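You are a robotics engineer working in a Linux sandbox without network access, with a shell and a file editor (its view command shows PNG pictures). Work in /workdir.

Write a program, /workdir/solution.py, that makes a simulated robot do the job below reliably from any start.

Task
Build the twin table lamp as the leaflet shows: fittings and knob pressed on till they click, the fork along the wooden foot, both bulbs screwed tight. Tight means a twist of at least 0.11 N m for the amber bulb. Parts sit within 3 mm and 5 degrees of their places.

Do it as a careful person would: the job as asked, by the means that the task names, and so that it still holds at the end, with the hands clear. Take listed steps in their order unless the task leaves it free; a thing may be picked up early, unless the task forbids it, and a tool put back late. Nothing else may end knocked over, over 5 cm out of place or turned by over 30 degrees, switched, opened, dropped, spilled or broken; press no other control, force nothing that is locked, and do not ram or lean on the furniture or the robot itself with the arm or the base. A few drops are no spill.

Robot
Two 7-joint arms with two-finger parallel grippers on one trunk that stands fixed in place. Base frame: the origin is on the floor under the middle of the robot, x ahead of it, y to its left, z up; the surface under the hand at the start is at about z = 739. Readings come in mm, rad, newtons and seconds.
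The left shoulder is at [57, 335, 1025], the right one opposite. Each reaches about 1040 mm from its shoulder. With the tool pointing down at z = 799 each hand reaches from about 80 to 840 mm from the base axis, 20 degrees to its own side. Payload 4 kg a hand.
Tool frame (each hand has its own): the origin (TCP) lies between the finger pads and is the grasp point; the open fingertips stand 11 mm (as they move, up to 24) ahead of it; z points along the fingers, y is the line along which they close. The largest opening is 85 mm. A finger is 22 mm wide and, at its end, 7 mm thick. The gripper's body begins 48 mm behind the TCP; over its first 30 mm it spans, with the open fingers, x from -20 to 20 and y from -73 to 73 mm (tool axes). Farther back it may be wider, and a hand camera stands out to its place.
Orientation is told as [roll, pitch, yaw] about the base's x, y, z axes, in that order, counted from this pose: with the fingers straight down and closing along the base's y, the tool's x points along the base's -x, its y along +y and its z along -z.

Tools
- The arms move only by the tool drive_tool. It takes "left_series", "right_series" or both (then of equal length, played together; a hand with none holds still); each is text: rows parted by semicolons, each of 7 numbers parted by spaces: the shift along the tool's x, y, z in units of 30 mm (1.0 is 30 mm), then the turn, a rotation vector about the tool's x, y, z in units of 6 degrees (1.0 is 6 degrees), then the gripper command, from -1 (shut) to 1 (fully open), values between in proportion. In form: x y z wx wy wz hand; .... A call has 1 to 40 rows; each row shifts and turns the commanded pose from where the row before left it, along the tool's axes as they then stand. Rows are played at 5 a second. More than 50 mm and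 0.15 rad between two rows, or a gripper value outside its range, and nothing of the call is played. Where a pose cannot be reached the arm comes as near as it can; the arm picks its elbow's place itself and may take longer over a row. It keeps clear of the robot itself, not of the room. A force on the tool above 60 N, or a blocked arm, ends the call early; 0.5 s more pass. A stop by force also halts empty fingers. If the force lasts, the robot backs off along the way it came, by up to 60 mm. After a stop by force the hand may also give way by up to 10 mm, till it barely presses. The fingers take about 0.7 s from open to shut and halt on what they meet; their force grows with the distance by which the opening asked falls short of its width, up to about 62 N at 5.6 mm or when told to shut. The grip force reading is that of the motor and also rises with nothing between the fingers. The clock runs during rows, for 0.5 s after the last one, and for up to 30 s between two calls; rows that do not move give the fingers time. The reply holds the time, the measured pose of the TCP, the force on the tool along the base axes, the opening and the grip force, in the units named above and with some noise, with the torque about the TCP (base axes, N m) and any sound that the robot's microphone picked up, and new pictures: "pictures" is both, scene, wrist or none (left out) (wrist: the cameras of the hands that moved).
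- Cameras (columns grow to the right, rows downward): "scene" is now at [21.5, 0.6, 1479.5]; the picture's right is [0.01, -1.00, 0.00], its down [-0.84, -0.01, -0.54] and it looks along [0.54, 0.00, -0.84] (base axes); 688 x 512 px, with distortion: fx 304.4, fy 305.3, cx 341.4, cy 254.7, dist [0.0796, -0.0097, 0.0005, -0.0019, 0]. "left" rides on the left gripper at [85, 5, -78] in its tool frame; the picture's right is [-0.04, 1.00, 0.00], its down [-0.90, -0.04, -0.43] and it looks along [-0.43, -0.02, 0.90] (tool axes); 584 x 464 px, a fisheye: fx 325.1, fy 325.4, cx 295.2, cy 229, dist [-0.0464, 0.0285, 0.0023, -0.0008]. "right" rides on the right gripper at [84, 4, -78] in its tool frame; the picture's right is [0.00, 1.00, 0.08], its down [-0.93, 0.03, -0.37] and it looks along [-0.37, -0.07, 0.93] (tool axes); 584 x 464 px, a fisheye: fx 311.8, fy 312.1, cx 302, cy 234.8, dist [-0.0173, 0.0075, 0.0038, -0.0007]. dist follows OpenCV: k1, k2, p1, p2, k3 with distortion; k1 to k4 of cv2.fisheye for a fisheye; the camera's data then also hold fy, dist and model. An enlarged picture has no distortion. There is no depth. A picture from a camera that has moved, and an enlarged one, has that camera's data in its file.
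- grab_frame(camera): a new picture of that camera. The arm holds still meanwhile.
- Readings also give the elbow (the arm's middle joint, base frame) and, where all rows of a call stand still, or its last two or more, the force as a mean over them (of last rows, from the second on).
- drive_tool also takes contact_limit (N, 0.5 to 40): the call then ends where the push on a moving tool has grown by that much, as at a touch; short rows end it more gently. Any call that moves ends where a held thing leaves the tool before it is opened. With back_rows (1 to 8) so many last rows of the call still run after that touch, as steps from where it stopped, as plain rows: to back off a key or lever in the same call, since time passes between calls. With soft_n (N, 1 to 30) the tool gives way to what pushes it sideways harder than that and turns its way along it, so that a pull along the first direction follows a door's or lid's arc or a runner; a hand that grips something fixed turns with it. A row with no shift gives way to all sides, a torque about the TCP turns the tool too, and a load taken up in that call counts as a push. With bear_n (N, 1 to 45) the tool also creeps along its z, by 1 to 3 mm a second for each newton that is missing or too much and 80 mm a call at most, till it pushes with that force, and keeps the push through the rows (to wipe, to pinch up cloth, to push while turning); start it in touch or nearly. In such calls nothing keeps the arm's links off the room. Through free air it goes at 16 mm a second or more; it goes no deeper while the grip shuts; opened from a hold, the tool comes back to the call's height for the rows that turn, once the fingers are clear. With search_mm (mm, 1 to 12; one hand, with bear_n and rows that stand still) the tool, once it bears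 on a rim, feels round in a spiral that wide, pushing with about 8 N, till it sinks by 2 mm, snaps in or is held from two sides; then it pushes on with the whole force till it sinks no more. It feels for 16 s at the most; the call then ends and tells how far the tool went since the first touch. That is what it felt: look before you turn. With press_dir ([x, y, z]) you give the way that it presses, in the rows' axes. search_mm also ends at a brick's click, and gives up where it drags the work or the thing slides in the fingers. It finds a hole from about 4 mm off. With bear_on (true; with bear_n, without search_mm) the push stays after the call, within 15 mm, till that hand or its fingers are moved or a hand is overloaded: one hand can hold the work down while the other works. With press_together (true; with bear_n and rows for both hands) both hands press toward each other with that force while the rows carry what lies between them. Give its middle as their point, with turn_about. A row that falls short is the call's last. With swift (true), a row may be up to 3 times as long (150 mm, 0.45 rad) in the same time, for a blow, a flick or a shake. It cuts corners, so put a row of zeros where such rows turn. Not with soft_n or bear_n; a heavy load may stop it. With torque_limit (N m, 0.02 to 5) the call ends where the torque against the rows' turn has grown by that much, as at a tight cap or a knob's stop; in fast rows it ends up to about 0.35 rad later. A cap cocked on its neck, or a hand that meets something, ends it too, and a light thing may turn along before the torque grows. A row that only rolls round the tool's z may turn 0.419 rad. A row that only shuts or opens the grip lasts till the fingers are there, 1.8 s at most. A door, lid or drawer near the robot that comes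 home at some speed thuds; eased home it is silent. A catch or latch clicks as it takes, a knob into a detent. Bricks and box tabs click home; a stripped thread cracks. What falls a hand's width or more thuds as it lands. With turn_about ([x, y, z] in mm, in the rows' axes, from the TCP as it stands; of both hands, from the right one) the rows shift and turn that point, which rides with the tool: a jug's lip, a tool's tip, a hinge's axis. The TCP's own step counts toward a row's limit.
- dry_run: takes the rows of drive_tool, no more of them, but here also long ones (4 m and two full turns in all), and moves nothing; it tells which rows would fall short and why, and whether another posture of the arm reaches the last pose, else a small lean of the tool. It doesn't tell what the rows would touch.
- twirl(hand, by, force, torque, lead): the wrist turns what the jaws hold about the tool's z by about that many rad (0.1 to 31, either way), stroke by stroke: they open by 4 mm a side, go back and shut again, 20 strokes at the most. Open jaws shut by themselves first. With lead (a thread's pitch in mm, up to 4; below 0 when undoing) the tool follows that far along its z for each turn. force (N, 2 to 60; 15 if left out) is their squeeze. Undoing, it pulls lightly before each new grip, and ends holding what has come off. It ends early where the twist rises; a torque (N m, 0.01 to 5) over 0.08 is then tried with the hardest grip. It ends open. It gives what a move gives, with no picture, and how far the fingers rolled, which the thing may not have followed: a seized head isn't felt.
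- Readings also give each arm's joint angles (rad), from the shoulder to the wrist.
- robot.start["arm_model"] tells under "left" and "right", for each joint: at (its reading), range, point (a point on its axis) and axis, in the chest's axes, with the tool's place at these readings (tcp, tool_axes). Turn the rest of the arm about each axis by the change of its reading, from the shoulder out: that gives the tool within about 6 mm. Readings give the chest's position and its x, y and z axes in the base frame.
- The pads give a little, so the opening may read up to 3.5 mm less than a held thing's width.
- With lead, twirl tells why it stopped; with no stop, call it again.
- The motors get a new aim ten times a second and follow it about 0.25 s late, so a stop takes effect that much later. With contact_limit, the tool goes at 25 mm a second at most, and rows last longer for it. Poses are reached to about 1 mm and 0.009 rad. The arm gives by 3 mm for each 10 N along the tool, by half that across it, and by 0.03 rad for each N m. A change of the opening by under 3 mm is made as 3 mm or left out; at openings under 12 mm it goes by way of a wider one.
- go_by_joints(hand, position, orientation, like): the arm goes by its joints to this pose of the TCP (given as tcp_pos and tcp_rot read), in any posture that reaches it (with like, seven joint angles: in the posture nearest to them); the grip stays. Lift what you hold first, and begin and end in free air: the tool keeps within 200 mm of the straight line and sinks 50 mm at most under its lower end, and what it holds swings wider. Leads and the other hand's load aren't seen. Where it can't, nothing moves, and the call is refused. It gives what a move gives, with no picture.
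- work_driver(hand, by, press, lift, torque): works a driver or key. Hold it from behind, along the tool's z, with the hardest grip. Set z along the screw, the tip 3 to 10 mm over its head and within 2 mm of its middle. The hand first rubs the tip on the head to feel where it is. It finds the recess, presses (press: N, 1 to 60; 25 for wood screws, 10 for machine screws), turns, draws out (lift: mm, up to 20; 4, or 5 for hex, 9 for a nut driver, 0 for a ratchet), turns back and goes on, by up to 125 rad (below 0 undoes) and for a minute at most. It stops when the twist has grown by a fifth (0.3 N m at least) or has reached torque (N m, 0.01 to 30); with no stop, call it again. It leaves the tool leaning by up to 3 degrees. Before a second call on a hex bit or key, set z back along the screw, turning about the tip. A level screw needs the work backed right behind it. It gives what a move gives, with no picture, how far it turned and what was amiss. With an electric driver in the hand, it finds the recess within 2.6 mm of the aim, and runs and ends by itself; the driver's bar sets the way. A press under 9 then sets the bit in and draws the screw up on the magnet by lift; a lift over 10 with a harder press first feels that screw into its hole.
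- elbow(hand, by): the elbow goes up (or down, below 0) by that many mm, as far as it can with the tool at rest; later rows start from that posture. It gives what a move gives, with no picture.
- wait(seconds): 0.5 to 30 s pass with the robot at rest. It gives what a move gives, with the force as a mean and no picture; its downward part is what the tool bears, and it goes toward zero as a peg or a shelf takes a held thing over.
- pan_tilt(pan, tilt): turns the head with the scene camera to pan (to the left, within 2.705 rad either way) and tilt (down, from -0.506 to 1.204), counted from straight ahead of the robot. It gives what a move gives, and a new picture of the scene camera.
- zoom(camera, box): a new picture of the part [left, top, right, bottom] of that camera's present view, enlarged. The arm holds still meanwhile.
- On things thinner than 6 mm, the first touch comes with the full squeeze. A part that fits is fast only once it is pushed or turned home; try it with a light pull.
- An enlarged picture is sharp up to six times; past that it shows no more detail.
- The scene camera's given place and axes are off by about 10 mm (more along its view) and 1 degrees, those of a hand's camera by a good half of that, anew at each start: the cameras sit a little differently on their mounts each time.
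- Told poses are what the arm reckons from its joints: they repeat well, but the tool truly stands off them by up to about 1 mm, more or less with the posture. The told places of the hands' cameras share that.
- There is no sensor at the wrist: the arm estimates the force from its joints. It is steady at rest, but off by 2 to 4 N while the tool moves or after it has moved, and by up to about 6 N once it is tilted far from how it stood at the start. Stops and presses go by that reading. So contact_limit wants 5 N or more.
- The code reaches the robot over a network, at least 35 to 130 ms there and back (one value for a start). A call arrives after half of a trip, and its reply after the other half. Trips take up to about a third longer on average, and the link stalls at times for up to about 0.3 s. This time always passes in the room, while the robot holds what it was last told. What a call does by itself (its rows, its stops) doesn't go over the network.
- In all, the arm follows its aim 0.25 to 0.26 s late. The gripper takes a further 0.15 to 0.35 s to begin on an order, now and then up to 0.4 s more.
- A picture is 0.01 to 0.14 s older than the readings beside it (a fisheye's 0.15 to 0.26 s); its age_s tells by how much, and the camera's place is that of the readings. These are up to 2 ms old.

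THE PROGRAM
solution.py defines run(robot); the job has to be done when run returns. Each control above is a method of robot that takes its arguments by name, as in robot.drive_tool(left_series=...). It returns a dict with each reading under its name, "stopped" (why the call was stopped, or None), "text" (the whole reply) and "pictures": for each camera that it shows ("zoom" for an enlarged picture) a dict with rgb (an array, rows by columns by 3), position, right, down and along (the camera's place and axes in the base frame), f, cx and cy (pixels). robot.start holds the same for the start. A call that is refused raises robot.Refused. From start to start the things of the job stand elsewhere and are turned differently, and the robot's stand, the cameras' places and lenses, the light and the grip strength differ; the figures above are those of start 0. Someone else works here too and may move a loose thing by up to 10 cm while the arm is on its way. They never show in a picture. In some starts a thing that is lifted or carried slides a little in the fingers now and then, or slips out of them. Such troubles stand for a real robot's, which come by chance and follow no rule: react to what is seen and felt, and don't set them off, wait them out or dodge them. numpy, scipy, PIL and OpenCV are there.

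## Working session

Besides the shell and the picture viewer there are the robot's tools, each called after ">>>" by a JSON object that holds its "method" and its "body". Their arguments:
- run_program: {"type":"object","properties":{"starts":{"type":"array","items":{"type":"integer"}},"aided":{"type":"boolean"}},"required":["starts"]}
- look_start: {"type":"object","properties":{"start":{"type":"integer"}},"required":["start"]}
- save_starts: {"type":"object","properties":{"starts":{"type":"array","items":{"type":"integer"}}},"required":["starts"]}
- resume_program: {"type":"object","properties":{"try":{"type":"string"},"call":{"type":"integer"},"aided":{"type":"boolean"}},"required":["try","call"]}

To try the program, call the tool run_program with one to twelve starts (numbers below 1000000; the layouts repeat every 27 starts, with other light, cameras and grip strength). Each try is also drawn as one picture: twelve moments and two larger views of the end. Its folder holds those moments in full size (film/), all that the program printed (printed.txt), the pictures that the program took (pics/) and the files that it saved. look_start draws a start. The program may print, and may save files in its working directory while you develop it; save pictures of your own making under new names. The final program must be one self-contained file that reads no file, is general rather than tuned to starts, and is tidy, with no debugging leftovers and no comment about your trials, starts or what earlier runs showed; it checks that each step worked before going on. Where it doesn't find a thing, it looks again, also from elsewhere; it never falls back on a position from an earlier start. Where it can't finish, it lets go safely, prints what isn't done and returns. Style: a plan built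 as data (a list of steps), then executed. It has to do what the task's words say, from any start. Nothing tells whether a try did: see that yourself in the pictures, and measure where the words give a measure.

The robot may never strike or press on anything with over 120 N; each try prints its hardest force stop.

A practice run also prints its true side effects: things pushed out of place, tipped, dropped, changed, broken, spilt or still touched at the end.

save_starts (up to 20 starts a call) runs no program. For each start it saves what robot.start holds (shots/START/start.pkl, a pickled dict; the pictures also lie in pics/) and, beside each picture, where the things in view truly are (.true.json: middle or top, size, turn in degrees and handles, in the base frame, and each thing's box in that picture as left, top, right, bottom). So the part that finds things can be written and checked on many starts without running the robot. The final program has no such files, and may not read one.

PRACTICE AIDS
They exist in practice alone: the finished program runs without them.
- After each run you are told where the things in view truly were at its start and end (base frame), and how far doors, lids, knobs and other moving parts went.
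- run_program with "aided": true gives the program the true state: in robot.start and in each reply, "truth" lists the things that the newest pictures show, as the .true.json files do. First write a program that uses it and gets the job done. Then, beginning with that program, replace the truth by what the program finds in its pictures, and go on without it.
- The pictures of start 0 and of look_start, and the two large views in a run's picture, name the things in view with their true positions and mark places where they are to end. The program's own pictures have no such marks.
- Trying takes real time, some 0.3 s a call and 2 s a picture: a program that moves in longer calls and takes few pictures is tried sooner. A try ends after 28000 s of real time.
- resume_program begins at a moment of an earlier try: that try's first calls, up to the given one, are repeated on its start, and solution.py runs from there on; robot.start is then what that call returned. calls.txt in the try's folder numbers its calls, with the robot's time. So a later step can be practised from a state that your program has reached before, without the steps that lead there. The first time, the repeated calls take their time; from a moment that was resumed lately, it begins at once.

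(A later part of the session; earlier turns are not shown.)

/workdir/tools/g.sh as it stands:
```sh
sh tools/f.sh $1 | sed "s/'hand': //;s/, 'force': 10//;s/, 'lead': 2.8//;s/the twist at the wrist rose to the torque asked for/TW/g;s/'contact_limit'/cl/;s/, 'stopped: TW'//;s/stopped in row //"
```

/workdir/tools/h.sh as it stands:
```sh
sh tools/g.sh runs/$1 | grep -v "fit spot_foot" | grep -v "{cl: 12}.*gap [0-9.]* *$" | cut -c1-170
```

>>> {"method": "run_program", "body": {"starts": [56,34,83,84,86,89]}}

```text
start 56: the program ran to its end; ended at 1172 s after 534 calls; force stops 0; side effects: none; picture: runs/028_start56/film.png
truly, at the start (base frame, mm): wooden lamp foot middle [598.0, 7.0, 761.0], turned -87.0 degrees; drilled pipe shade middle [753.0, 242.0, 767.0], turned -80.0 degrees; drilled pipe shade middle [565.0, 219.0, 767.0], turned 50.0 degrees; black dimmer knob middle [519.0, -300.0, 743.0], turned 56.0 degrees; white stem pipe middle [479.0, 116.0, 772.0], turned -108.0 degrees; grey pipe fork middle [777.0, 58.0, 785.0], turned -149.0 degrees; red end cap middle [625.0, 208.0, 744.0], turned 3.0 degrees; black lamp holder middle [472.0, -27.0, 757.0], turned -61.0 degrees; amber bulb middle [780.0, -238.0, 748.0], turned 170.0 degrees; black lamp holder middle [528.0, -166.0, 757.0], turned 7.0 degrees; amber bulb middle [680.0, 64.0, 748.0], turned 118.0 degrees; blue gland nut middle [523.0, 339.0, 758.0], turned -118.0 degrees; opal bulb middle [612.0, 291.0, 765.0], turned -118.0 degrees; white cable gland middle [566.0, 316.0, 754.0], turned -118.0 degrees; drilled parts block middle [566.0, 316.0, 745.0], turned -118.0 degrees; cream lamp holder middle [561.0, 413.0, 753.0], turned -95.0 degrees
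truly, at the end (base frame, mm): wooden lamp foot middle [597.0, 8.0, 761.0], turned -89.0 degrees; drilled pipe shade middle [608.0, 66.0, 926.0], turned -95.0 degrees; drilled pipe shade middle [608.0, -50.0, 925.0], turned 35.0 degrees; black dimmer knob middle [572.0, -47.0, 775.0], turned 85.0 degrees; white stem pipe middle [608.0, 8.0, 807.0], turned -110.0 degrees; grey pipe fork middle [608.0, 8.0, 858.0], turned -90.0 degrees; red end cap middle [608.0, 8.0, 884.0], turned 77.0 degrees; black lamp holder middle [607.0, 66.0, 899.0], turned -46.0 degrees; amber bulb middle [607.0, 66.0, 934.0], turned -156.0 degrees; black lamp holder middle [608.0, -50.0, 899.0], turned 19.0 degrees; amber bulb middle [608.0, -50.0, 934.0], turned -110.0 degrees; cream lamp holder middle [561.0, 413.0, 753.0], turned -95.0 degrees; black lamp body middle [665.0, 716.0, 791.0], turned -53.0 degrees; blue gland nut middle [523.0, 339.0, 758.0], turned -118.0 degrees; slim shade jar middle [724.0, 454.0, 781.0], turned -147.0 degrees; silver reflector cone middle [658.0, 409.0, 751.0], turned 87.0 degrees
The lamp is built.

start 34: the program ran to its end; ended at 1089 s after 500 calls; force stops 0; side effects: none; picture: runs/028_start34/film.png
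truly, at the start (base frame, mm): wooden lamp foot middle [426.0, 59.0, 760.0], turned -87.0 degrees; drilled pipe shade middle [341.0, 248.0, 766.0], turned -122.0 degrees; drilled pipe shade middle [581.0, -12.0, 766.0], turned -176.0 degrees; black dimmer knob middle [672.0, 189.0, 742.0], turned -167.0 degrees; white stem pipe middle [474.0, 193.0, 771.0], turned -135.0 degrees; grey pipe fork middle [688.0, 64.0, 785.0], turned -103.0 degrees; red end cap middle [606.0, 115.0, 743.0], turned -110.0 degrees; black lamp holder middle [716.0, -125.0, 756.0], turned -137.0 degrees; amber bulb middle [404.0, -124.0, 747.0], turned 166.0 degrees; black lamp holder middle [494.0, -243.0, 756.0], turned -25.0 degrees; amber bulb middle [706.0, -236.0, 747.0], turned -93.0 degrees; opal bulb middle [587.0, 334.0, 764.0], turned -105.0 degrees; four-hole block middle [552.0, -136.0, 742.0], turned -114.0 degrees; blue gland nut middle [487.0, 361.0, 757.0], turned -105.0 degrees; white cable gland middle [536.0, 348.0, 753.0], turned -105.0 degrees; drilled parts block middle [536.0, 348.0, 744.0], turned -105.0 degrees
truly, at the end (base frame, mm): wooden lamp foot middle [426.0, 59.0, 760.0], turned -87.0 degrees; drilled pipe shade middle [434.0, 120.0, 929.0], turned -137.0 degrees; drilled pipe shade middle [441.0, -1.0, 929.0], turned 168.0 degrees; black dimmer knob middle [402.0, 2.0, 775.0], turned 160.0 degrees; white stem pipe middle [437.0, 60.0, 807.0], turned -150.0 degrees; grey pipe fork middle [437.0, 60.0, 860.0], turned -87.0 degrees; red end cap middle [437.0, 60.0, 885.0], turned -162.0 degrees; black lamp holder middle [434.0, 119.0, 902.0], turned -113.0 degrees; amber bulb middle [434.0, 119.0, 938.0], turned -41.0 degrees; black lamp holder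 middle [441.0, 0.0, 902.0], turned 4.0 degrees; amber bulb middle [441.0, 0.0, 938.0], turned -102.0 degrees; cream lamp holder middle [501.0, 478.0, 752.0], turned -97.0 degrees; silver reflector cone middle [600.0, 471.0, 748.0], turned 76.0 degrees; blue gland nut middle [487.0, 361.0, 757.0], turned -105.0 degrees; slim shade jar middle [714.0, 567.0, 781.0], turned -64.0 degrees; white cable gland middle [536.0, 348.0, 753.0], turned -105.0 degrees
The lamp is built.

start 83: the program ran to its end; ended at 1859 s after 881 calls; force stops 0; side effects: none; picture: runs/028_start83/film.png
truly, at the start (base frame, mm): wooden lamp foot middle [598.0, 7.0, 761.0], turned -87.0 degrees; drilled pipe shade middle [753.0, 242.0, 767.0], turned -80.0 degrees; drilled pipe shade middle [565.0, 219.0, 767.0], turned 50.0 degrees; black dimmer knob middle [519.0, -300.0, 743.0], turned 56.0 degrees; white stem pipe middle [479.0, 116.0, 772.0], turned -108.0 degrees; grey pipe fork middle [777.0, 58.0, 785.0], turned -149.0 degrees; red end cap middle [625.0, 208.0, 744.0], turned 3.0 degrees; black lamp holder middle [472.0, -27.0, 757.0], turned -61.0 degrees; amber bulb middle [779.0, -237.0, 748.0], turned 170.0 degrees; black lamp holder middle [528.0, -166.0, 757.0], turned 7.0 degrees; amber bulb middle [680.0, 66.0, 748.0], turned 118.0 degrees; opal bulb middle [612.0, 291.0, 765.0], turned -118.0 degrees; blue gland nut middle [523.0, 339.0, 758.0], turned -118.0 degrees; white cable gland middle [566.0, 316.0, 754.0], turned -118.0 degrees; drilled parts block middle [566.0, 316.0, 745.0], turned -118.0 degrees; four-hole block middle [650.0, -234.0, 743.0], turned -92.0 degrees
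truly, at the end (base frame, mm): wooden lamp foot middle [552.0, 7.0, 761.0], turned -87.0 degrees; drilled pipe shade middle [753.0, 242.0, 767.0], turned -80.0 degrees; drilled pipe shade middle [565.0, 219.0, 767.0], turned 50.0 degrees; black dimmer knob middle [529.0, -49.0, 775.0], turned 87.0 degrees; white stem pipe middle [564.0, 8.0, 807.0], turned -123.0 degrees; grey pipe fork middle [564.0, 8.0, 858.0], turned -87.0 degrees; red end cap middle [564.0, 8.0, 882.0], turned -101.0 degrees; black lamp holder middle [561.0, 66.0, 899.0], turned -45.0 degrees; amber bulb middle [561.0, 66.0, 934.0], turned 47.0 degrees; black lamp holder middle [566.0, -50.0, 899.0], turned 21.0 degrees; amber bulb middle [566.0, -50.0, 934.0], turned -94.0 degrees; cream lamp holder middle [561.0, 413.0, 753.0], turned -95.0 degrees; black lamp body middle [665.0, 716.0, 791.0], turned -53.0 degrees; blue gland nut middle [523.0, 339.0, 758.0], turned -118.0 degrees; slim shade jar middle [724.0, 454.0, 781.0], turned -147.0 degrees; silver reflector cone middle [658.0, 409.0, 751.0], turned 87.0 degrees
knob: the foot is not to be seen
knob: the foot is not to be seen
first bulb: the left arm has no clear way
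first bulb: the lamp is not where it was
second bulb: the bulb is not where it was
second bulb: the bulb is not where it was
second bulb: the bulb is not where it was
second bulb: the left arm stopped short: out of reach
second bulb: the lamp is not where it was
second bulb: the lamp is not where it was
Not done: screw_in second bulb, set_on first shade, set_on second shade, straighten fork

start 84: the program ran to its end; ended at 1130 s after 484 calls; force stops 0; side effects: none; picture: runs/028_start84/film.png
truly, at the start (base frame, mm): wooden lamp foot middle [585.0, 85.0, 765.0], turned -80.0 degrees; drilled pipe shade middle [653.0, 304.0, 771.0], turned -18.0 degrees; drilled pipe shade middle [724.0, 315.0, 771.0], turned -71.0 degrees; black dimmer knob middle [676.0, 147.0, 747.0], turned -117.0 degrees; white stem pipe middle [572.0, 244.0, 776.0], turned -86.0 degrees; grey pipe fork middle [757.0, 121.0, 789.0], turned -72.0 degrees; red end cap middle [715.0, -185.0, 748.0], turned 36.0 degrees; black lamp holder middle [364.0, -122.0, 761.0], turned -87.0 degrees; amber bulb middle [738.0, -84.0, 752.0], turned -152.0 degrees; black lamp holder middle [438.0, -18.0, 761.0], turned -50.0 degrees; amber bulb middle [518.0, -186.0, 752.0], turned -56.0 degrees; blue gland nut middle [496.0, 424.0, 762.0], turned -104.0 degrees; opal bulb middle [595.0, 400.0, 769.0], turned -104.0 degrees; white cable gland middle [544.0, 412.0, 758.0], turned -104.0 degrees; drilled parts block middle [544.0, 412.0, 750.0], turned -104.0 degrees; cream lamp holder middle [513.0, 509.0, 757.0], turned -97.0 degrees
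truly, at the end (base frame, mm): wooden lamp foot middle [586.0, 84.0, 765.0], turned -81.0 degrees; drilled pipe shade middle [607.0, 28.0, 932.0], turned -48.0 degrees; drilled pipe shade middle [587.0, 144.0, 932.0], turned -131.0 degrees; black dimmer knob middle [568.0, 25.0, 780.0], turned -133.0 degrees; white stem pipe middle [597.0, 86.0, 812.0], turned -102.0 degrees; grey pipe fork middle [597.0, 86.0, 863.0], turned -80.0 degrees; red end cap middle [597.0, 86.0, 888.0], turned -157.0 degrees; black lamp holder middle [587.0, 144.0, 905.0], turned -42.0 degrees; amber bulb middle [587.0, 144.0, 941.0], turned -173.0 degrees; black lamp holder middle [607.0, 28.0, 905.0], turned -35.0 degrees; amber bulb middle [607.0, 28.0, 941.0], turned 74.0 degrees; cream lamp holder middle [513.0, 509.0, 757.0], turned -97.0 degrees; blue gland nut middle [496.0, 424.0, 762.0], turned -104.0 degrees; silver reflector cone middle [584.0, 499.0, 753.0], turned 133.0 degrees; white cable gland middle [544.0, 412.0, 758.0], turned -104.0 degrees; opal bulb middle [595.0, 400.0, 769.0], turned -104.0 degrees
The lamp is built.

start 86: the program ran to its end; ended at 1070 s after 483 calls; force stops 0; side effects: none; picture: runs/028_start86/film.png
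truly, at the start (base frame, mm): wooden lamp foot middle [531.0, 33.0, 763.0], turned 84.0 degrees; drilled pipe shade middle [505.0, 184.0, 769.0], turned -51.0 degrees; drilled pipe shade middle [675.0, -18.0, 769.0], turned -34.0 degrees; black dimmer knob middle [592.0, 250.0, 745.0], turned 42.0 degrees; white stem pipe middle [643.0, 45.0, 774.0], turned -62.0 degrees; grey pipe fork middle [755.0, 91.0, 787.0], turned 0.0 degrees; red end cap middle [726.0, -118.0, 746.0], turned -155.0 degrees; black lamp holder middle [813.0, -274.0, 759.0], turned -4.0 degrees; amber bulb middle [670.0, 148.0, 750.0], turned 157.0 degrees; black lamp holder middle [540.0, -281.0, 759.0], turned 109.0 degrees; amber bulb middle [495.0, -129.0, 750.0], turned -170.0 degrees; blue gland nut middle [610.0, 350.0, 760.0], turned -140.0 degrees; opal bulb middle [675.0, 273.0, 767.0], turned -140.0 degrees; white cable gland middle [642.0, 312.0, 756.0], turned -140.0 degrees; drilled parts block middle [642.0, 312.0, 747.0], turned -140.0 degrees; cream lamp holder middle [547.0, 416.0, 755.0], turned -49.0 degrees
truly, at the end (base frame, mm): wooden lamp foot middle [532.0, 33.0, 763.0], turned 84.0 degrees; drilled pipe shade middle [527.0, 92.0, 929.0], turned -141.0 degrees; drilled pipe shade middle [513.0, -25.0, 929.0], turned -34.0 degrees; black dimmer knob middle [564.0, 84.0, 778.0], turned 11.0 degrees; white stem pipe middle [520.0, 34.0, 809.0], turned -61.0 degrees; grey pipe fork middle [520.0, 34.0, 860.0], turned -96.0 degrees; red end cap middle [520.0, 34.0, 885.0], turned -170.0 degrees; black lamp holder middle [514.0, -24.0, 902.0], turned 24.0 degrees; amber bulb middle [513.0, -24.0, 938.0], turned 151.0 degrees; black lamp holder middle [527.0,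 92.0, 903.0], turned -102.0 degrees; amber bulb middle [527.0, 92.0, 938.0], turned -96.0 degrees; cream lamp holder middle [547.0, 416.0, 755.0], turned -49.0 degrees; silver reflector cone middle [664.0, 423.0, 751.0], turned 50.0 degrees; blue gland nut middle [610.0, 350.0, 760.0], turned -140.0 degrees; white cable gland middle [642.0, 312.0, 756.0], turned -140.0 degrees; black lamp body middle [751.0, 711.0, 793.0], turned -122.0 degrees
The lamp is built.

start 89: the program ran to its end; ended at 1236 s after 574 calls; force stops 0; side effects: none; picture: runs/028_start89/film.png
truly, at the start (base frame, mm): wooden lamp foot middle [577.0, 51.0, 769.0], turned -90.0 degrees; drilled pipe shade middle [709.0, 197.0, 775.0], turned -158.0 degrees; drilled pipe shade middle [460.0, 112.0, 775.0], turned -79.0 degrees; black dimmer knob middle [372.0, 148.0, 750.0], turned -79.0 degrees; white stem pipe middle [416.0, 62.0, 780.0], turned -76.0 degrees; grey pipe fork middle [729.0, 52.0, 793.0], turned -105.0 degrees; red end cap middle [659.0, 26.0, 751.0], turned -113.0 degrees; black lamp holder middle [700.0, -95.0, 764.0], turned -94.0 degrees; amber bulb middle [611.0, 190.0, 755.0], turned 28.0 degrees; black lamp holder middle [462.0, -107.0, 764.0], turned 122.0 degrees; amber bulb middle [737.0, -172.0, 755.0], turned -154.0 degrees; blue gland nut middle [495.0, 317.0, 765.0], turned -62.0 degrees; white cable gland middle [540.0, 340.0, 762.0], turned -62.0 degrees; opal bulb middle [587.0, 365.0, 773.0], turned -62.0 degrees; drilled parts block middle [540.0, 340.0, 753.0], turned -62.0 degrees; four-hole block middle [589.0, -183.0, 751.0], turned 40.0 degrees
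truly, at the end (base frame, mm): wooden lamp foot middle [577.0, 51.0, 769.0], turned -90.0 degrees; drilled pipe shade middle [589.0, 111.0, 938.0], turned -173.0 degrees; drilled pipe shade middle [588.0, -8.0, 938.0], turned -79.0 degrees; black dimmer knob middle [550.0, -5.0, 784.0], turned -79.0 degrees; white stem pipe middle [589.0, 51.0, 816.0], turned -107.0 degrees; grey pipe fork middle [589.0, 51.0, 868.0], turned -90.0 degrees; red end cap middle [589.0, 51.0, 894.0], turned -83.0 degrees; black lamp holder middle [589.0, 111.0, 911.0], turned -64.0 degrees; amber bulb middle [588.0, -8.0, 947.0], turned -29.0 degrees; black lamp holder middle [588.0, -8.0, 911.0], turned 107.0 degrees; amber bulb middle [589.0, 111.0, 947.0], turned 77.0 degrees; cream lamp holder middle [550.0, 459.0, 761.0], turned -91.0 degrees; silver reflector cone middle [617.0, 437.0, 757.0], turned 97.0 degrees; opal bulb middle [587.0, 365.0, 773.0], turned -62.0 degrees; white cable gland middle [540.0, 340.0, 762.0], turned -62.0 degrees; slim shade jar middle [712.0, 454.0, 787.0], turned -99.0 degrees
first holder: the holder is not where it was
The lamp is built.
```

```bash
cd /workdir && sh tools/h.sh 028_start56 | awk '/STEP press_on cap/,/STEP press_on first holder/'; echo; sh tools/h.sh 028_start83 | awk '/STEP press_on knob/,/STEP press_on stem/' | head -40
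```

```text
STEP press_on cap call 169 cpu 58
way 51 left cost 1.1 width 25 lean 0 0 [625.2 207.7 761.2] [609.1 7.7 900. ]
fit sight cap [177] d [0. 0.5 -0. ] rot [0. 0. -0.] m 0.58
fit sight cap [179] d [-0.2 0. 0. ] rot [0. 0. -0.] m 0.62
 #180 l {cl: 8} t 333.6 [624.6 207.5 761.4] F [-0.8 1.3 -2. ] gap 36.8 
fit sight_load cap [183] d [-0.1 1.5 -0.3] rot [0. 0.1 0. ] m 0.59
fit sight_load cap [186] d [0.4 0.1 0.1] rot [0. -0. -0.] m 0.62
fit sight_seat fork [187] d [0.8 0.2 0.4] rot [0. 0. 0.] m 0.79
fit sight_load cap [189] d [-0.2 -0.1 -0.2] rot [0. -0.1 -0. ] m 0.63
fit sight_seat fork [187, 190] d [0.7 0.1 0.7] rot [0. 0. -0.] m 0.68
togo 14.6 side [-0.2 0.7]
 #193 l {cl: 6} t 350.4 [608.7 7.1 901.4] F [-2.4 -1. -0.8] gap 25.2 9 (left hand): TOUCH 
togo 0.9 side [-0.8 0.1]
 #195 l {'bear_n': 14} t 352.4 [609.6 6.9 901.1] F [-5.2 0.6 14.8] gap 25.2 
 #196 l {'bear_n': 22} t 354.1 [609.8 6.8 900.9] F [-8. 2.1 22.8] gap 25.2 
 #197 l {'bear_n': 1} t 355.9 [609.3 7.2 901.2] F [-1.4 -1.3 1.1] gap 25.2 
togo 0.7 side [-0.6 0.6]
 #198 l t 357.4 [609.3 7.9 899.5] F [-1.5 0.4 -1. ] gap 36.8 ['heard: snap']
fit leave_in_seat cap [200] d [0.6 1. 3.2] rot [-0.1 0.7 0. ] m 0.57
STEP press_on first holder call 200 cpu 61

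STEP press_on knob call 3 cpu 0
TROUBLE the foot is not to be seen
TROUBLE the foot is not to be seen
bench [598.1 6.2 733.2] 0.948
fit fit foot [80, 86] d [0.3 -0.4 0. ] rot [0. 0. -0.1] m 0.67
fit update knob [104, 92] d [2. 1.9 0.1] rot [-0.2 0.3 -0. ] m 0.01
way 270 right cost 0.8 width 27 lean 0 0 [520.1 -301.7 761. ] [574.7 -50.5 794.5]
fit sight knob [114] d [-1.2 1. 0. ] rot [0. 0. 0.] m 0.85
fit sight knob [116] d [-0.9 -0.2 0. ] rot [0. 0. 0.] m 0.86
 #117 r {cl: 8} t 223.1 [518.1 -300.7 760.9] F [0.3 0.8 2.6] gap 39.3 
fit sight_load knob [120] d [-0.4 0.1 -0.7] rot [0. -0.2 0. ] m 0.83
fit sight_load knob [123] d [-0. -0.3 -0. ] rot [0. 0. 0.] m 0.84
fit sight_seat foot [124] d [0.1 0.2 0.2] rot [0. 0. -0.] m 0.64
fit sight_load knob [126] d [0.2 0.3 -0. ] rot [0. -0.1 -0. ] m 0.86
fit sight_seat foot [124, 127] d [0.1 0.2 0.3] rot [0. 0. -0.] m 0.51
togo 15.2 side [0. 0.2]
 #129 r {cl: 6} t 237.8 [574.7 -49.6 803.8] F [-0.5 -0.4 2.1] gap 26.1 6 (right hand): TOUCH 
togo 10.0 side [0. -0.2]
 #131 r {'bear_n': 20} t 240.4 [575. -49.7 804.1] F [-6.2 -3.7 19.6] gap 26.1 
 #132 r {'bear_n': 1} t 242.2 [574.9 -49.5 806.2] F [0.9 0. 2. ] gap 26.1 
togo 12.4 side [0.2 -0.1]
 #133 r {'bear_n': 9, 'search_mm': 3} t 247.0 [574.1 -51.4 795.2] F [-0.3 1. 2.9] gap 26.1 6 (right hand): it sank and bears again, or is held from two sides ['the right 
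 #134 r {'bear_n': 1} t 248.8 [574.1 -51.5 797. ] F [0.3 0.3 1.7] gap 26.1 
togo 3.2 side [-1.4 1. ]
 #135 r {'bear_n': 14} t 250.6 [574.2 -51.1 795.3] F [-3.8 -2.4 14.1] gap 26.1 
 #136 r {'bear_n': 22} t 252.4 [574.1 -51.1 795.3] F [-6.6 -3.8 22.3] gap 26.1 
 #137 r {'bear_n': 1} t 254.2 [574.3 -51.3 795.8] F [0.8 -0.1 0.9] gap 26.1 
togo 2.0 side [-1.1 0.9]
fit leave_in_seat knob [140] d [-0.2 -0.8 0.6] rot [0.2 0. -0. ] m 0.78
fit sight knob [144] d [0.4 0.1 -0. ] rot [0. 0. -0.] m 0.77
 #147 r {cl: 8} t 272.5 [575.4 -49.7 809.4] F [0. -0.7 2.3] gap 0.0 15 (right hand): TOUCH 
 #149 r {'bear_n': 25} t 275.3 [575.7 -49.7 809. ] F [-7.1 -5.3 26.4] gap 0.0 
 #150 r {'bear_n': 35} t 277.1 [575.7 -49.8 808.9] F [-10. -6.8 34.5] gap 0.0 
 #151 r {'bear_n': 45} t 278.9 [575.4 -50.1 808. ] F [-13.7 -8.9 45.3] gap 0.0 ['heard: snap']
 #152 r {'bear_n': 1} t 280.7 [575.7 -50.1 809.3] F [0.2 -1.1 0.8] gap 0.0 
STEP press_on stem call 153 cpu 46
```

```bash
cd /workdir && sh tools/h.sh 028_start83 | awk '/STEP screw_in first bulb/,0' | cut -c1-140
```

```text
STEP screw_in first bulb call 314 cpu 70
way 2 None
way 2 None
fit sight foot [323] d [-0.3 1.2 -0. ] rot [-0. -0. 0.1] m 0.54
fit sight foot [325] d [0.2 -0.1 -0. ] rot [0. -0. 0.] m 0.57
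 #326 l {cl: 8} t 572.5 [599.8 4.5 793.7] F [0.5 -0.3 0.4] gap 38.7 
 #328 l {cl: 25} t 575.9 [599.2 5.1 794.8] F [-0.1 -0.7 -9.9] gap 24.9 
 #329 l {cl: 25} t 579.9 [555.4 3.8 803.2] F [1.9 0. -11.5] gap 24.9 
 #330 l {cl: 25} t 581.5 [554.5 5. 794.7] F [1.9 0.8 -8.9] gap 24.9 
TROUBLE the left arm has no clear way
fit fit foot [366, 387] d [-0. 1.1 0. ] rot [0. 0. 0.1] m 0.52
fit follow ? [366, 387] d [0.2 -1.1 0. ] rot [0. 0. -0.3] m 0.57
fit update bulb [387, 372] d [-1.7 2.8 0.6] rot [-0.6 -1. 0. ] m 0.05
way 345 right cost 3.6 width 34 lean 45 -26 [679.5 47. 760.4] [570.2 -56.6 957.8]
fit sight bulb [405] d [6.5 -2.8 -0. ] rot [-0. 0. -7.7] m 0.84
fit sight bulb [407] d [-0. -0.5 -0. ] rot [0. 0. 0.] m 0.76
 #408 r {cl: 8} t 732.1 [680.6 43.8 760.2] F [-0.1 -0.5 2. ] gap 45.9 
fit sight_load bulb [411] d [-0.3 0.8 0.3] rot [0. -0.3 0. ] m 0.70
fit sight_load bulb [414] d [-0.5 0.2 0.2] rot [0. 0.1 -0. ] m 0.63
fit sight_seat holder [415] d [0.4 -0.5 0.4] rot [0. 0. 0.] m 0.80
fit sight_load bulb [417] d [-0.6 0.1 -0.2] rot [0. 0.2 -0. ] m 0.69
fit sight_seat holder [415, 418] d [0.3 -0.6 0.9] rot [0. 0. 0.] m 0.74
togo 19.0 side [0.1 -0.7]
 #421 r {cl: 6} t 751.1 [570.6 -57.1 967.9] F [-3. 1.5 3.1] gap 33.3 6 (right hand): TOUCH 
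togo 9.8 side [-1.3 0.2]
fit leave_in_seat bulb [425] d [-1.4 1.2 4. ] rot [0.3 -0.2 -0. ] m 0.92
fit sight holder [438] d [-0.6 -0.2 0.4] rot [-0. -0. 0.] m 0.73
fit sight holder [440] d [0.2 0. 0.6] rot [-0. -0. 0.] m 0.79
 #441 r {cl: 8} t 781.3 [570.6 -61.6 897.7] F [-1.1 0.9 2.1] gap 71.7 
fit sight holder [444] d [-0.6 0.7 -0. ] rot [0. 0. 0.] m 0.57
 #446 l {cl: 8} t 792.1 [567.3 -50.9 966.8] F [0.4 0.4 2.9] gap 52.5 
 #448 twirl l {'left', 'by': 21.0, 'torque': 0.06} t 861.8 [566.1 -50.1 961.8] F [-0.3 0. 1.7] gap 50.1 TW ['fingers rolled: 12.706', 'strok
 #449 twirl l {'left', 'by': 1.5, 'force': 25, 'torque': 0.3} t 875.4 [566.6 -50. 962.1] F [0.1 0.4 3. ] gap 49.2 TW ['fingers rolled: 0.192
 #450 twirl l {'left', 'by': 1.5, 'force': 25, 'torque': 0.3} t 888.4 [566.7 -50. 962.5] F [-0.8 -0.2 1.7] gap 49.2 TW ['fingers rolled: 0.0
fit follow ? [458] d [0.1 -0.4 0. ] rot [0. 0. 0.2] m 0.37
fit follow ? [458] d [0. 0. 0.] rot [0. 0. 0.3] m 0.38
TROUBLE the lamp is not where it was
fit fit foot [508, 489] d [1.1 1.2 0. ] rot [0. 0. -0.2] m 0.49
fit fit foot [508, 489] d [0.1 0.1 0. ] rot [0. 0. 0.4] m 0.49
fit fit foot [508, 489] d [-1.4 0.2 0. ] rot [0. 0. -0.5] m 0.24
fit follow ? [510, 470] d [-1.4 0.1 0. ] rot [0. 0. -0.5] m 0.49
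fit update bulb [489, 481] d [-0.7 0.8 -0.3] rot [-1.6 -0.1 0. ] m 0.53
fit follow ? [515] d [0.3 -1.6 0. ] rot [0. 0. 0.8] m 0.39
fit follow ? [515] d [-0.1 0.4 0. ] rot [0. 0. 0.2] m 0.45
STEP screw_in second bulb call 515 cpu 117
way 84 None
way 84 right cost 1.9 width 34 lean -15 -15 [786.4 -241.5 764.2] [374.7 -138.1 764.2]
fit sight bulb [528] d [2.2 2.4 -0. ] rot [-0. 0. -9.3] m 0.75
fit sight bulb [530] d [0.4 -0.5 0. ] rot [-0. 0. -0.5] m 0.74
 #531 r {cl: 8} t 1062.2 [785.5 -243.4 765.4] F [-0.4 1.1 3.3] gap 46.5 
fit sight_load bulb [535] d [-1. -0.4 -1.3] rot [-0. 0.1 0. ] m 0.52
fit sight_load bulb [535] d [0.3 -0.2 -5.2] rot [-0. 4.8 -0. ] m 0.62
 #546 r {cl: 5} t 1093.2 [373.9 -137.1 765.6] F [1.2 0. 2.9] gap 33.3 14 (right hand): TOUCH 
way 257 left cost 4.6 width 34 lean 15 -56 [368.2 -141.8 764.2] [567.2 76.7 952.9]
fit sight bulb [559] d [-0.6 4.4 -0. ] rot [0. 0. -7.5] m 0.37
TROUBLE the bulb is not where it was
fit fit foot [595, 589] d [1.3 -0.5 0. ] rot [0. 0. -0.1] m 0.53
fit follow ? [595, 608] d [-1.1 0.7 0. ] rot [0. 0. -0.1] m 0.60
fit update bulb [595, 608] d [-0.6 -0.8 0.2] rot [0.5 -0. -0. ] m 0.04
way 241 left cost 6.0 width 34 lean 15 -57 [364.6 -133.6 764.2] [566.7 77.4 952.8]
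fit sight bulb [631] d [0.8 2.1 -0. ] rot [0. 0. 0.1] m 0.35
TROUBLE the bulb is not where it was
fit fit foot [682, 663] d [0.3 2. 0. ] rot [0. 0. -0.3] m 0.45
fit fit foot [682, 663] d [0.6 0.4 0. ] rot [0. 0. 0.9] m 0.46
fit fit foot [682, 663] d [-1.2 0.6 0. ] rot [0. 0. 0.6] m 0.23
fit follow ? [686, 684] d [-0.8 -1.1 0. ] rot [0. 0. -0.3] m 0.50
fit update bulb [682, 684] d [1.2 2.2 -0.1] rot [-0.2 -0.7 -0. ] m 0.04
way 244 left cost 11.0 width 34 lean 15 -57 [363.7 -134.3 764.2] [554.8 57.6 952.8]
fit sight bulb [699] d [3.1 0.3 -0. ] rot [0. 0. -1.4] m 0.37
TROUBLE the bulb is not where it was
 #702 l t 1413.0 [347.9 -97.1 1002.5] F [-0.5 -1.8 1.3] gap 45.9 ["left hand out of reach, approached as far as the arm can: row 8 (row 8: t
TROUBLE the left arm stopped short: out of reach
fit fit foot [737, 731] d [-0.2 -2.1 0. ] rot [0. 0. 0.1] m 0.54
fit follow ? [737, 750] d [0.8 1.1 0. ] rot [0. 0. 0.5] m 0.60
fit update bulb [737, 750] d [-0.4 -1.8 11.6] rot [-0.3 -0.7 0. ] m 0.05
way 242 left cost 11.0 width 34 lean 15 -57 [365.2 -133.9 764.2] [566.8 77.3 952.8]
fit sight bulb [773] d [1.8 0.7 -0. ] rot [0. -0. -3.4] m 0.45
fit sight bulb [775] d [0.4 -0.1 -0. ] rot [0. -0. -0.2] m 0.62
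 #776 l {cl: 8} t 1560.6 [366.2 -131.2 764.4] F [0. 1.7 2.2] gap 45.9 
fit sight_load bulb [779] d [-0.4 0.1 -0.7] rot [0. 0.6 0. ] m 0.56
fit sight_load bulb [784] d [0.1 -0.1 -0.4] rot [0. 0.6 0. ] m 0.56
fit sight_seat holder [785] d [-2. -1.5 -1.4] rot [0. 0. -0.] m 0.76
fit sight_load bulb [787] d [0.2 -0.1 -0.2] rot [0. 0.5 0. ] m 0.59
fit sight_seat holder [785, 788] d [-1.8 -1.5 -1.2] rot [0. 0. -0.] m 0.73
togo 19.1 side [-0.2 -0.4]
 #790 l {cl: 6} t 1580.7 [566.2 76.6 958. ] F [-3.5 3.7 4.2] gap 33.9 9 (left hand): TOUCH 
togo 7.2 side [0.4 -0.1]
fit leave_in_seat bulb [794] d [1.8 2.5 7.8] rot [0.2 -0.2 0. ] m 0.54
fit sight holder [802] d [-0.8 0.4 -1. ] rot [-0. 0. 0.] m 0.51
fit sight holder [804] d [0.2 -0.1 -0. ] rot [-0. 0. 0.] m 0.58
 #805 l {cl: 8} t 1604.4 [567.7 76.4 895.4] F [-4.6 2.6 2.2] gap 71.1 
fit sight holder [809] d [-0.2 -1.3 0. ] rot [0. 0. -0.] m 0.76
 #811 r {cl: 8} t 1616.7 [559.5 63.6 961.7] F [0.2 0.8 1.8] gap 52.5 
 #813 twirl r {'right', 'by': 21.0, 'torque': 0.06} t 1687.8 [561.8 66. 957.5] F [-0.1 1.6 1.7] gap 48.9 TW ['fingers rolled: 12.793', 'stro
 #814 twirl r {'right', 'by': 1.5, 'force': 25, 'torque': 0.3} t 1701.0 [561.6 65.7 957.8] F [0.7 -0.2 1.5] gap 49.5 TW ['fingers rolled: 0.
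 #815 twirl r {'right', 'by': 1.5, 'force': 25, 'torque': 0.3} t 1713.7 [562.1 65.6 957.9] F [0.6 1.1 0.8] gap 48.9 TW ['fingers rolled: 0.0
fit follow ? [823] d [-0.2 0.5 0. ] rot [0. 0. 0.4] m 0.39
fit follow ? [823] d [-0. 0.2 0. ] rot [0. 0. 0.4] m 0.34
TROUBLE the lamp is not where it was
fit fit foot [852, 867] d [0.8 -0.5 0. ] rot [0. 0. 0.3] m 0.51
fit follow ? [867, 852] d [-0.9 0.4 0. ] rot [0. 0. -0.5] m 0.58
fit update bulb [867, 871] d [-0.7 0.7 0.3] rot [2.5 0.7 -0. ] m 0.53
fit follow ? [880] d [0. 0.2 0. ] rot [0. 0. 0.3] m 0.39
fit follow ? [880] d [-0.1 0.4 0. ] rot [0. 0. 0.1] m 0.35
TROUBLE the lamp is not where it was
END cpu 195 rss 552
```

```bash
cd /workdir && ls runs/028_start56 | grep -v "^v[0-9]"; grep -n "heard\|STEP" runs/028_start56/log.txt | cut -c1-60,110-200; echo; grep -h "heard" runs/0[12]*/log.txt | grep -v "bear_n\|contact_limit" | cut -c1-200; grep -h -o "heard[^']*" runs/0[12]*/log.txt | sort | uniq -c
```

```text
bench061.pkl
calls.txt
film
film.png
fits.pkl
log.txt
pics
printed.txt
solution.py
4:STEP press_on knob call 3 cpu 0
77: #84 r {'bear_n': 22} t 176.3 [575.8 -48.1 794.3] F [-5.9.1] ['heard: snap']
83:STEP press_on stem call 88 cpu 47
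124: #124 l {'bear_n': 25} t 241.4 [611.2 6.6 868.3] F [-8.71] ['heard: snap']
127:STEP press_on fork call 126 cpu 54
175: #167 l {'bear_n': 35} t 308.6 [609.5 6.7 908. ] F [-9.91] ['heard: snap']
178:STEP press_on cap call 169 cpu 58
211: #198 l t 357.4 [609.3 7.9 899.5] F [-1.5 0.4 -1. ] gap ap']
214:STEP press_on first holder call 200 cpu 61
257: #239 r {'bear_n': 35} t 422.9 [611.1 -54.9 944.4] F [-71] ['heard: snap']
260:STEP press_on second holder call 241 cpu 69
311: #286 l {'bear_n': 35} t 498.5 [608.9 68.1 944.1] F [-7.2] ['heard: snap']
314:STEP screw_in first bulb call 288 cpu 75
417:STEP screw_in second bulb call 376 cpu 93
529:STEP set_on first shade call 474 cpu 106
563:STEP set_on second shade call 502 cpu 113
595:STEP straighten fork call 530 cpu 116

  #120  r  t 197.1 [445.9, -128.5, 967.7] F [0.4, 1.5, 0.5] gap 60.9 0.1  ['heard: thud']
 #198 l t 357.4 [609.3 7.9 899.5] F [-1.5 0.4 -1. ] gap 36.8 J [0.8 1. 0.7 0.9 -0.5 1.4 -1.3] ['heard: snap']
    193 heard: snap
      1 heard: thud
```

```bash
cd /workdir && cat src/30_view.py src/45_search.py src/47_calibrate.py; ls runs/028_start83/v0[0-3]*.png | head -20 | tr '\n' ' '
```

```text
# ---------------------------------------------------------------- pictures

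# Ranges of redness and blueness (counted from the table's) and of brightness, all on a log scale.
COLOURS = {
    "pale": [(0.05, 0.35), (0.0, 0.38), (4.2, 9)],
    "black": [(0.04, 0.38), (-0.05, 0.38), (0, 4.65)],
    "red": [(0.7, 9), (-0.5, 0.5), (0, 9)],
    "amber": [(0.38, 0.8), (-9, -0.18), (4.2, 9)],
    "brass": [(0.1, 0.6), (-9, -0.05), (4.2, 9)],
    "brown": [(0.32, 0.68), (-0.22, 0.15), (4.1, 5.0)],
}


class Lens:
    """One of the robot's cameras, with the correction that takes its told pose to its true one."""

    def __init__(self):
        self.fix = np.eye(4)
        self.table_tint = np.zeros(2)


def told_pose(picture):
    pose = frame(picture["right"], picture["down"], picture["along"], picture["position"])
    pose[:3, :3] = Rotation.from_matrix(pose[:3, :3]).as_matrix()
    return pose


def sample(image, pixels):
    """The image's values at an array of pixel positions; zero outside it."""
    flat = pixels.reshape(-1, 2).astype(np.float32)
    padded = np.resize(flat, (len(flat) // 1000 + 1, 1000, 2))
    values = cv2.remap(image, padded, None, cv2.INTER_LINEAR)
    return values.reshape(-1, *image.shape[2:])[:len(flat)].reshape(pixels.shape[:-1] + image.shape[2:])


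class View:
    """An enlarged picture. Screens are the (shape, pose) pairs of the robot that may stand before things."""

    def __init__(self, picture, lens, screens=()):
        self.rgb = np.ascontiguousarray(picture["rgb"], np.uint8)
        self.told, self.lens, self.screens = told_pose(picture), lens, list(screens)
        self.f, self.centre = picture["f"], np.array([picture["cx"], picture["cy"]])
        self.size = np.array(self.rgb.shape[1::-1])

    @property
    def pose(self):
        return self.told @ self.lens.fix

    @property
    def eye(self):
        return self.pose[:3, 3]

    def project(self, points):
        local = apply(inverse(self.pose), points)
        return local[..., :2] / np.maximum(local[..., 2:], 1e-3) * self.f + self.centre

    def shows(self, points):
        pixels = self.project(points)
        return ((pixels > 2) & (pixels < self.size - 3)).all(-1)

    def grain(self, point):
        """The size of a pixel at that point."""
        return max(apply(inverse(self.pose), point)[2], 1) / self.f

    def on_level(self, pixels, height):
        """Where the rays through the pixels meet a level plane."""
        flat = (np.asarray(pixels, float) - self.centre) / self.f
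        rays = np.concatenate([flat, np.ones_like(flat[..., :1])], -1) @ self.pose[:3, :3].T
        return self.eye + rays * (height - self.eye[2]) / np.minimum(rays[..., 2:], -1e-3)

    def silhouette(self, things):
        """A mask of where the (shape, pose) pairs stand in the picture."""
        mask = np.zeros(self.rgb.shape[:2], np.uint8)
        for shape, pose in things:
            for hull in shape.hulls:
                pixels = np.clip(self.project(apply(pose, hull.points[hull.vertices])), -1e4, 1e4).round().astype(np.int32)
                cv2.fillConvexPoly(mask, cv2.convexHull(pixels), 1)
        return mask

    @cached_property
    def clear(self):
        """A mask of the pixels that the robot does not cover."""
        return 1 - cv2.dilate(self.silhouette(self.screens), np.ones((15, 15)))

    @property
    @lru_cache(maxsize=2)
    def tint(self):
        """Redness, blueness and brightness of each pixel."""
        red, green, blue = cv2.split(np.log(cv2.GaussianBlur(self.rgb.astype(np.float32), (0, 0), 1) + 12))
        return np.dstack([red - green, blue - green, (red + green + blue) / 3])

    @lru_cache(maxsize=16)
    def likeness(self, colour):
        """How well each pixel has the named colour, from 0 to 1."""
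        tint = self.tint - np.float32([*self.lens.table_tint, 0])
        if colour == "table":
            margin = np.minimum(0.03 + 0.2 * length(self.lens.table_tint) - length(tint[..., :2]), tint[..., 2] - 3.9)
        else:
            low, high = np.float32(COLOURS[colour]).T
            margin = np.min(cv2.split(np.minimum(tint - low, high - tint)), 0)
        return np.clip(0.5 + margin / 0.05, 0, 1).astype(np.float32) * self.clear

    @property
    @lru_cache(maxsize=8)
    def tone(self):
        """The picture on a scale on which steps count about alike in dark and bright places."""
        return cv2.GaussianBlur(np.log(self.rgb.astype(np.float32) + 30), (0, 0), 0.8)

    @cached_property
    def edges(self):
        """Thin edges, as vectors of twice their normal's angle, up to 100 long."""
        gx, gy = (cv2.Sobel(self.tone, cv2.CV_32F, *order) / 8 for order in ((1, 0), (0, 1)))
        double = np.dstack([(gx * gx - gy * gy).sum(2), 2 * (gx * gy).sum(2)])
        strength = np.sqrt(length(double))
        half = np.arctan2(double[..., 1], double[..., 0]) / 2
        normal, pixels = np.dstack([np.cos(half), np.sin(half)]), np.dstack(np.indices(half.shape)[::-1])
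        crest = (strength >= sample(strength, pixels + normal)) & (strength >= sample(strength, pixels - normal))
        return np.round(100 * unit(double) * (crest * edge_weight(strength))[..., None]).astype(np.int8)

    @lru_cache(maxsize=12)
    def spread_edges(self, blur):
        return cv2.GaussianBlur(self.edges * np.float32(0.025 * blur), (0, 0), blur)


def edge_weight(strength):
    return strength ** 2 / (strength ** 2 + 0.04 ** 2)


# ---------------------------------------------------------------- searching the table

def overlaps(shape, pose, things):
    """Whether much of the shape lies in or on one of the (shape, pose) things."""
    points = apply(pose, shape.skin(5)[0])
    return any(other.encloses(apply(inverse(at), points), 2).mean() > 0.3 for other, at in things
               if length(apply(at, other.middle) - points.mean(0)) < other.radius + shape.radius)


class Volume:
    """What wide pictures from many sides show of the space over the table, on a raster."""
    CELL, COUNT = 5.0, (181, 281, 32)

    def __init__(self, views, table):
        self.views, self.table = views, table
        self.corner = np.array([200, -700, table + self.CELL / 2])
        self.seen = self.gather(np.float32(view.clear) for view in views)
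        self.shares = {}

    def gather(self, images):
        total = np.zeros(self.COUNT, np.float32)
        for view, image in zip(self.views, images):
            camera = np.array([[view.f, 0, view.centre[0]], [0, view.f, view.centre[1]], Z]) @ inverse(view.pose)[:3]
            for level in range(self.COUNT[2]):
                plane = frame(Y * self.CELL, X * self.CELL, Z, self.corner + Z * self.CELL * level)[:, [0, 1, 3]]
                total[..., level] += cv2.warpPerspective(image, camera @ plane, self.COUNT[1::-1],
                                                         flags=cv2.INTER_LINEAR | cv2.WARP_INVERSE_MAP)
        return total

    def share(self, colour):
        """For each cell, the share of the pictures that show this colour there."""
        if colour not in self.shares:
            self.shares[colour] = self.gather(view.likeness(colour) for view in self.views) / (self.seen + 0.5)
        return self.shares[colour]

    @cached_property
    def solid(self):
        """The cells through which hardly any picture shows the table, as far as they stand on it."""
        return np.cumprod(self.share("table") * (self.seen + 0.5) < 0.6 + 0.08 * self.seen, 2).astype(bool)

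    @cached_property
    def backdrop(self):
        """Where the table ends or something as large as a leaflet covers it."""
        return ndimage.maximum_filter(ndimage.minimum_filter(self.solid[..., 0], 33), 35)

    def heights(self):
        """How high things stand over each cell of the table. Tape is left out, and the leaflets lean back."""
        heights = self.solid.sum(2) * self.CELL
        heights = np.where(heights > 35, heights, ndimage.grey_opening(heights, 4))
        return np.where(self.backdrop, np.cumsum(self.backdrop, 0) * self.CELL * 1.6, heights)

    def hunches(self, shape, turns, screens):
        """Poses, turned in one of the given ways, at which the shape's colours fill it and end at its sides."""
        points, normals, colours = (values[::len(values) // 150 + 1] for values in shape.skin(5))
        outer = (((points - shape.middle) * normals).sum(1) > 0) & (shape.distance(points + 8 * normals) > 6)
        names, numbers, counts = np.unique(colours, return_inverse=True, return_counts=True)
        shares = np.pad([self.share(name) for name in names], [(0, 0)] + [(25, 25)] * 3, "edge")
        strides = np.array(shares.strides) // shares.itemsize
        filled = ndimage.uniform_filter(self.share(names[counts.argmax()]), (int(shape.radius / 8),) * 2 + (1,))
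        cells = np.argwhere((filled > 0.35) & ~self.backdrop[..., None])
        rise = (cells[:, 2] + 0.5) * self.CELL + shape.lowest(turns[0] @ shift(-shape.middle))
        cells = cells[(rise > -4) & (rise < 40)]
        for other, pose in screens:
            local = apply(inverse(pose), self.corner + cells * self.CELL)
            taken = length(local - other.middle) < other.radius + 4
            taken[taken] = other.encloses(local[taken], 4)
            cells = cells[~taken]
        scores, places = np.zeros((len(cells), len(turns)), np.float32), cells @ strides[1:]
        for column, turned in zip(scores.T, turns):
            for depth, weight, used in ((-2, 1.5, slice(None)), (8, -1, outer & (abs(normals @ turned[2, :3]) < 0.7))):
                steps = np.round(apply(turned, points - shape.middle + depth * normals) / self.CELL).astype(int)
                offsets = (np.column_stack([numbers, steps + 25]) @ strides)[used]
                column += weight * sum(shares.ravel()[offset:].take(places) for offset in offsets) / len(offsets)
        for _ in range(5 if len(turns) > 1 else 10):
            if scores.size and scores.max() > 0.4:
                best = scores.max(1).argmax()
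                for way in np.argsort(-scores[best])[:4]:
                    yield shift(self.corner + cells[best] * self.CELL) @ turns[way] @ shift(-shape.middle)
                scores[length((cells - cells[best])[:, :2]) * self.CELL < 0.8 * shape.radius] = 0

    def views_of(self, point, screens=()):
        """The nearest pictures that show the point."""
        views = [view for view in self.views if in_sight(point[None], view, screens)[0]]
        return sorted(views, key=lambda view: length(view.eye - point))[:8]

    def find(self, kind, shape, screens):
        """The pose of one more part of this kind, and how well the pictures bear it out."""
        rough = []
        for tilt in REST_TILTS[kind]:
            for pose in self.hunches(shape, rest_turns(kind, tilt), screens):
                views = self.views_of(apply(pose, shape.middle), screens)
                if len(views) > 1 and not overlaps(shape, pose, screens):
                    rough.append((*best_shift(shape, pose, views, grid(*[spaced(-4, 4, 2)] * 3), 1.5), views))
        fits = [(None, 0.0)]
        for pose, _, views in sorted(rough, key=lambda fit: -fit[1])[:6]:
            pose, support = refine(shape, pose, views, freedom(3, 3, 3, 0, 0, 0.2), screens, (shape.radius / 20, 2, 1.5, 1.2))
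            odd = int(pose[2, 2] < -0.9) + (kind != "fork" and abs(shape.lowest(pose) - self.table) > 4)
            if not overlaps(shape, pose, screens):
                fits.append((pose, support * np.sqrt(colour_match(shape, pose, views, screens)) * 0.85 ** odd))
        return best_of(fits)


# ---------------------------------------------------------------- calibration on the wooden foot

def learn_table_colour(views, table):
    points = grid(spaced(280, 760, 15), spaced(-450, 450, 15), [table])
    for lens in {view.lens for view in views}:
        tints = [sample(view.tint, view.project(points[in_sight(points, view, ())]))
                 for view in views if view.lens is lens]
        lens.table_tint = np.median(np.vstack(tints), 0)[:2]


def showing_whole(shape, pose, views):
    return [view for view in views if in_sight(apply(pose, shape.skin(15)[0]), view, ()).mean() > 0.85]


def apparent_pose(shape, rough, view):
    """The pose that fits one picture alone, whatever that camera's errors, and its merit."""
    way = unit(apply(rough, shape.middle) - view.eye)
    guesses = [shift(way * depth) @ pose for depth in (-16, 0, 16) for pose in swivelled(shape, rough, Z, (-0.07, 0, 0.07))]
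    pose, _ = locate(shape, guesses, [view], freedom(15, 15, 15, 0.02, 0.02, 0.08), span=18)
    return locate(shape, [pose], [view], freedom(10, 10, 10, 0.03, 0.03, 0.05), span=0)


def rough_foot(shape, volume):
    """Where the foot about is, while the cameras are not yet calibrated, and the merit of that."""
    fits = [(None, 0.0)]
    for pose in list(volume.hunches(shape, rest_turns("foot", 0), ()))[::4]:
        for view in showing_whole(shape, pose, volume.views_of(pose[:3, 3]))[:2]:
            seen, merit = best_of(apparent_pose(shape, guess, view) for guess in swivelled(shape, pose, Z, (0, np.pi)))
            middle = view.on_level(view.project(apply(seen, shape.middle)), volume.table + shape.middle[2])
            fits.append((shift(middle) @ turn(Z * heading(seen[:3, 0])) @ shift(-shape.middle), merit))
    return best_of(fits)


def calibrate(shape, rough, views):
    """Sets the lenses' corrections so that all pictures agree about the foot.

    Returns the foot's pose and its size as a multiple of the shape's, or None if the pictures disagree.
    """
    lenses = list(dict.fromkeys(view.lens for view in views))
    fits = {view: apparent_pose(shape, rough, view) for view in showing_whole(shape, rough, views)}
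    sightings = {view: inverse(view.pose) @ pose for view, (pose, merit) in fits.items() if merit > CREDIBLE}

    def unpack(values):
        fixes = {lens: shift(5 * fix[:3]) @ turn(fix[3:] / 100) for lens, fix in zip(lenses, values[5:].reshape(-1, 6))}
        return shift(values[:3]) @ rough @ turn(Z * values[3] / 100), 1 + values[4] / 100, fixes

    def misfit(values):
        foot, growth, fixes = unpack(values)
        errors = [values[5:]]
        for view, seen in sightings.items():
            due, ray = inverse(view.told @ fixes[view.lens]) @ foot, apply(seen, shape.middle) * growth
            off = apply(due, shape.middle * growth) - ray
            off -= 0.6 * unit(ray) * (off @ unit(ray))
            errors += [off / (0.3 + 0.0015 * length(ray)), rotation_vector(due @ inverse(seen)) / 0.01]
        return np.concatenate(errors)

    if any(sum(view.lens is lens for view in sightings) < 5 for lens in lenses):
        return None
    result = least_squares(misfit, np.zeros(5 + 6 * len(lenses)), loss="soft_l1")
    if np.abs(result.fun).mean() > 1.5:
        return None
    foot, growth, fixes = unpack(result.x)
    for lens in lenses:
        lens.fix = fixes[lens]
    return foot, growth


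runs/028_start83/v007.png runs/028_start83/v009.png runs/028_start83/v011.png runs/028_start83/v013.png runs/028_start83/v015.png runs/028_start83/v017.png runs/028_start83/v020.png runs/028_start83/v022.png runs/028_start83/v024.png runs/028_start83/v026.png runs/028_start83/v028.png runs/028_start83/v030.png runs/028_start83/v033.png runs/028_start83/v035.png runs/028_start83/v037.png runs/028_start83/v039.png 
```

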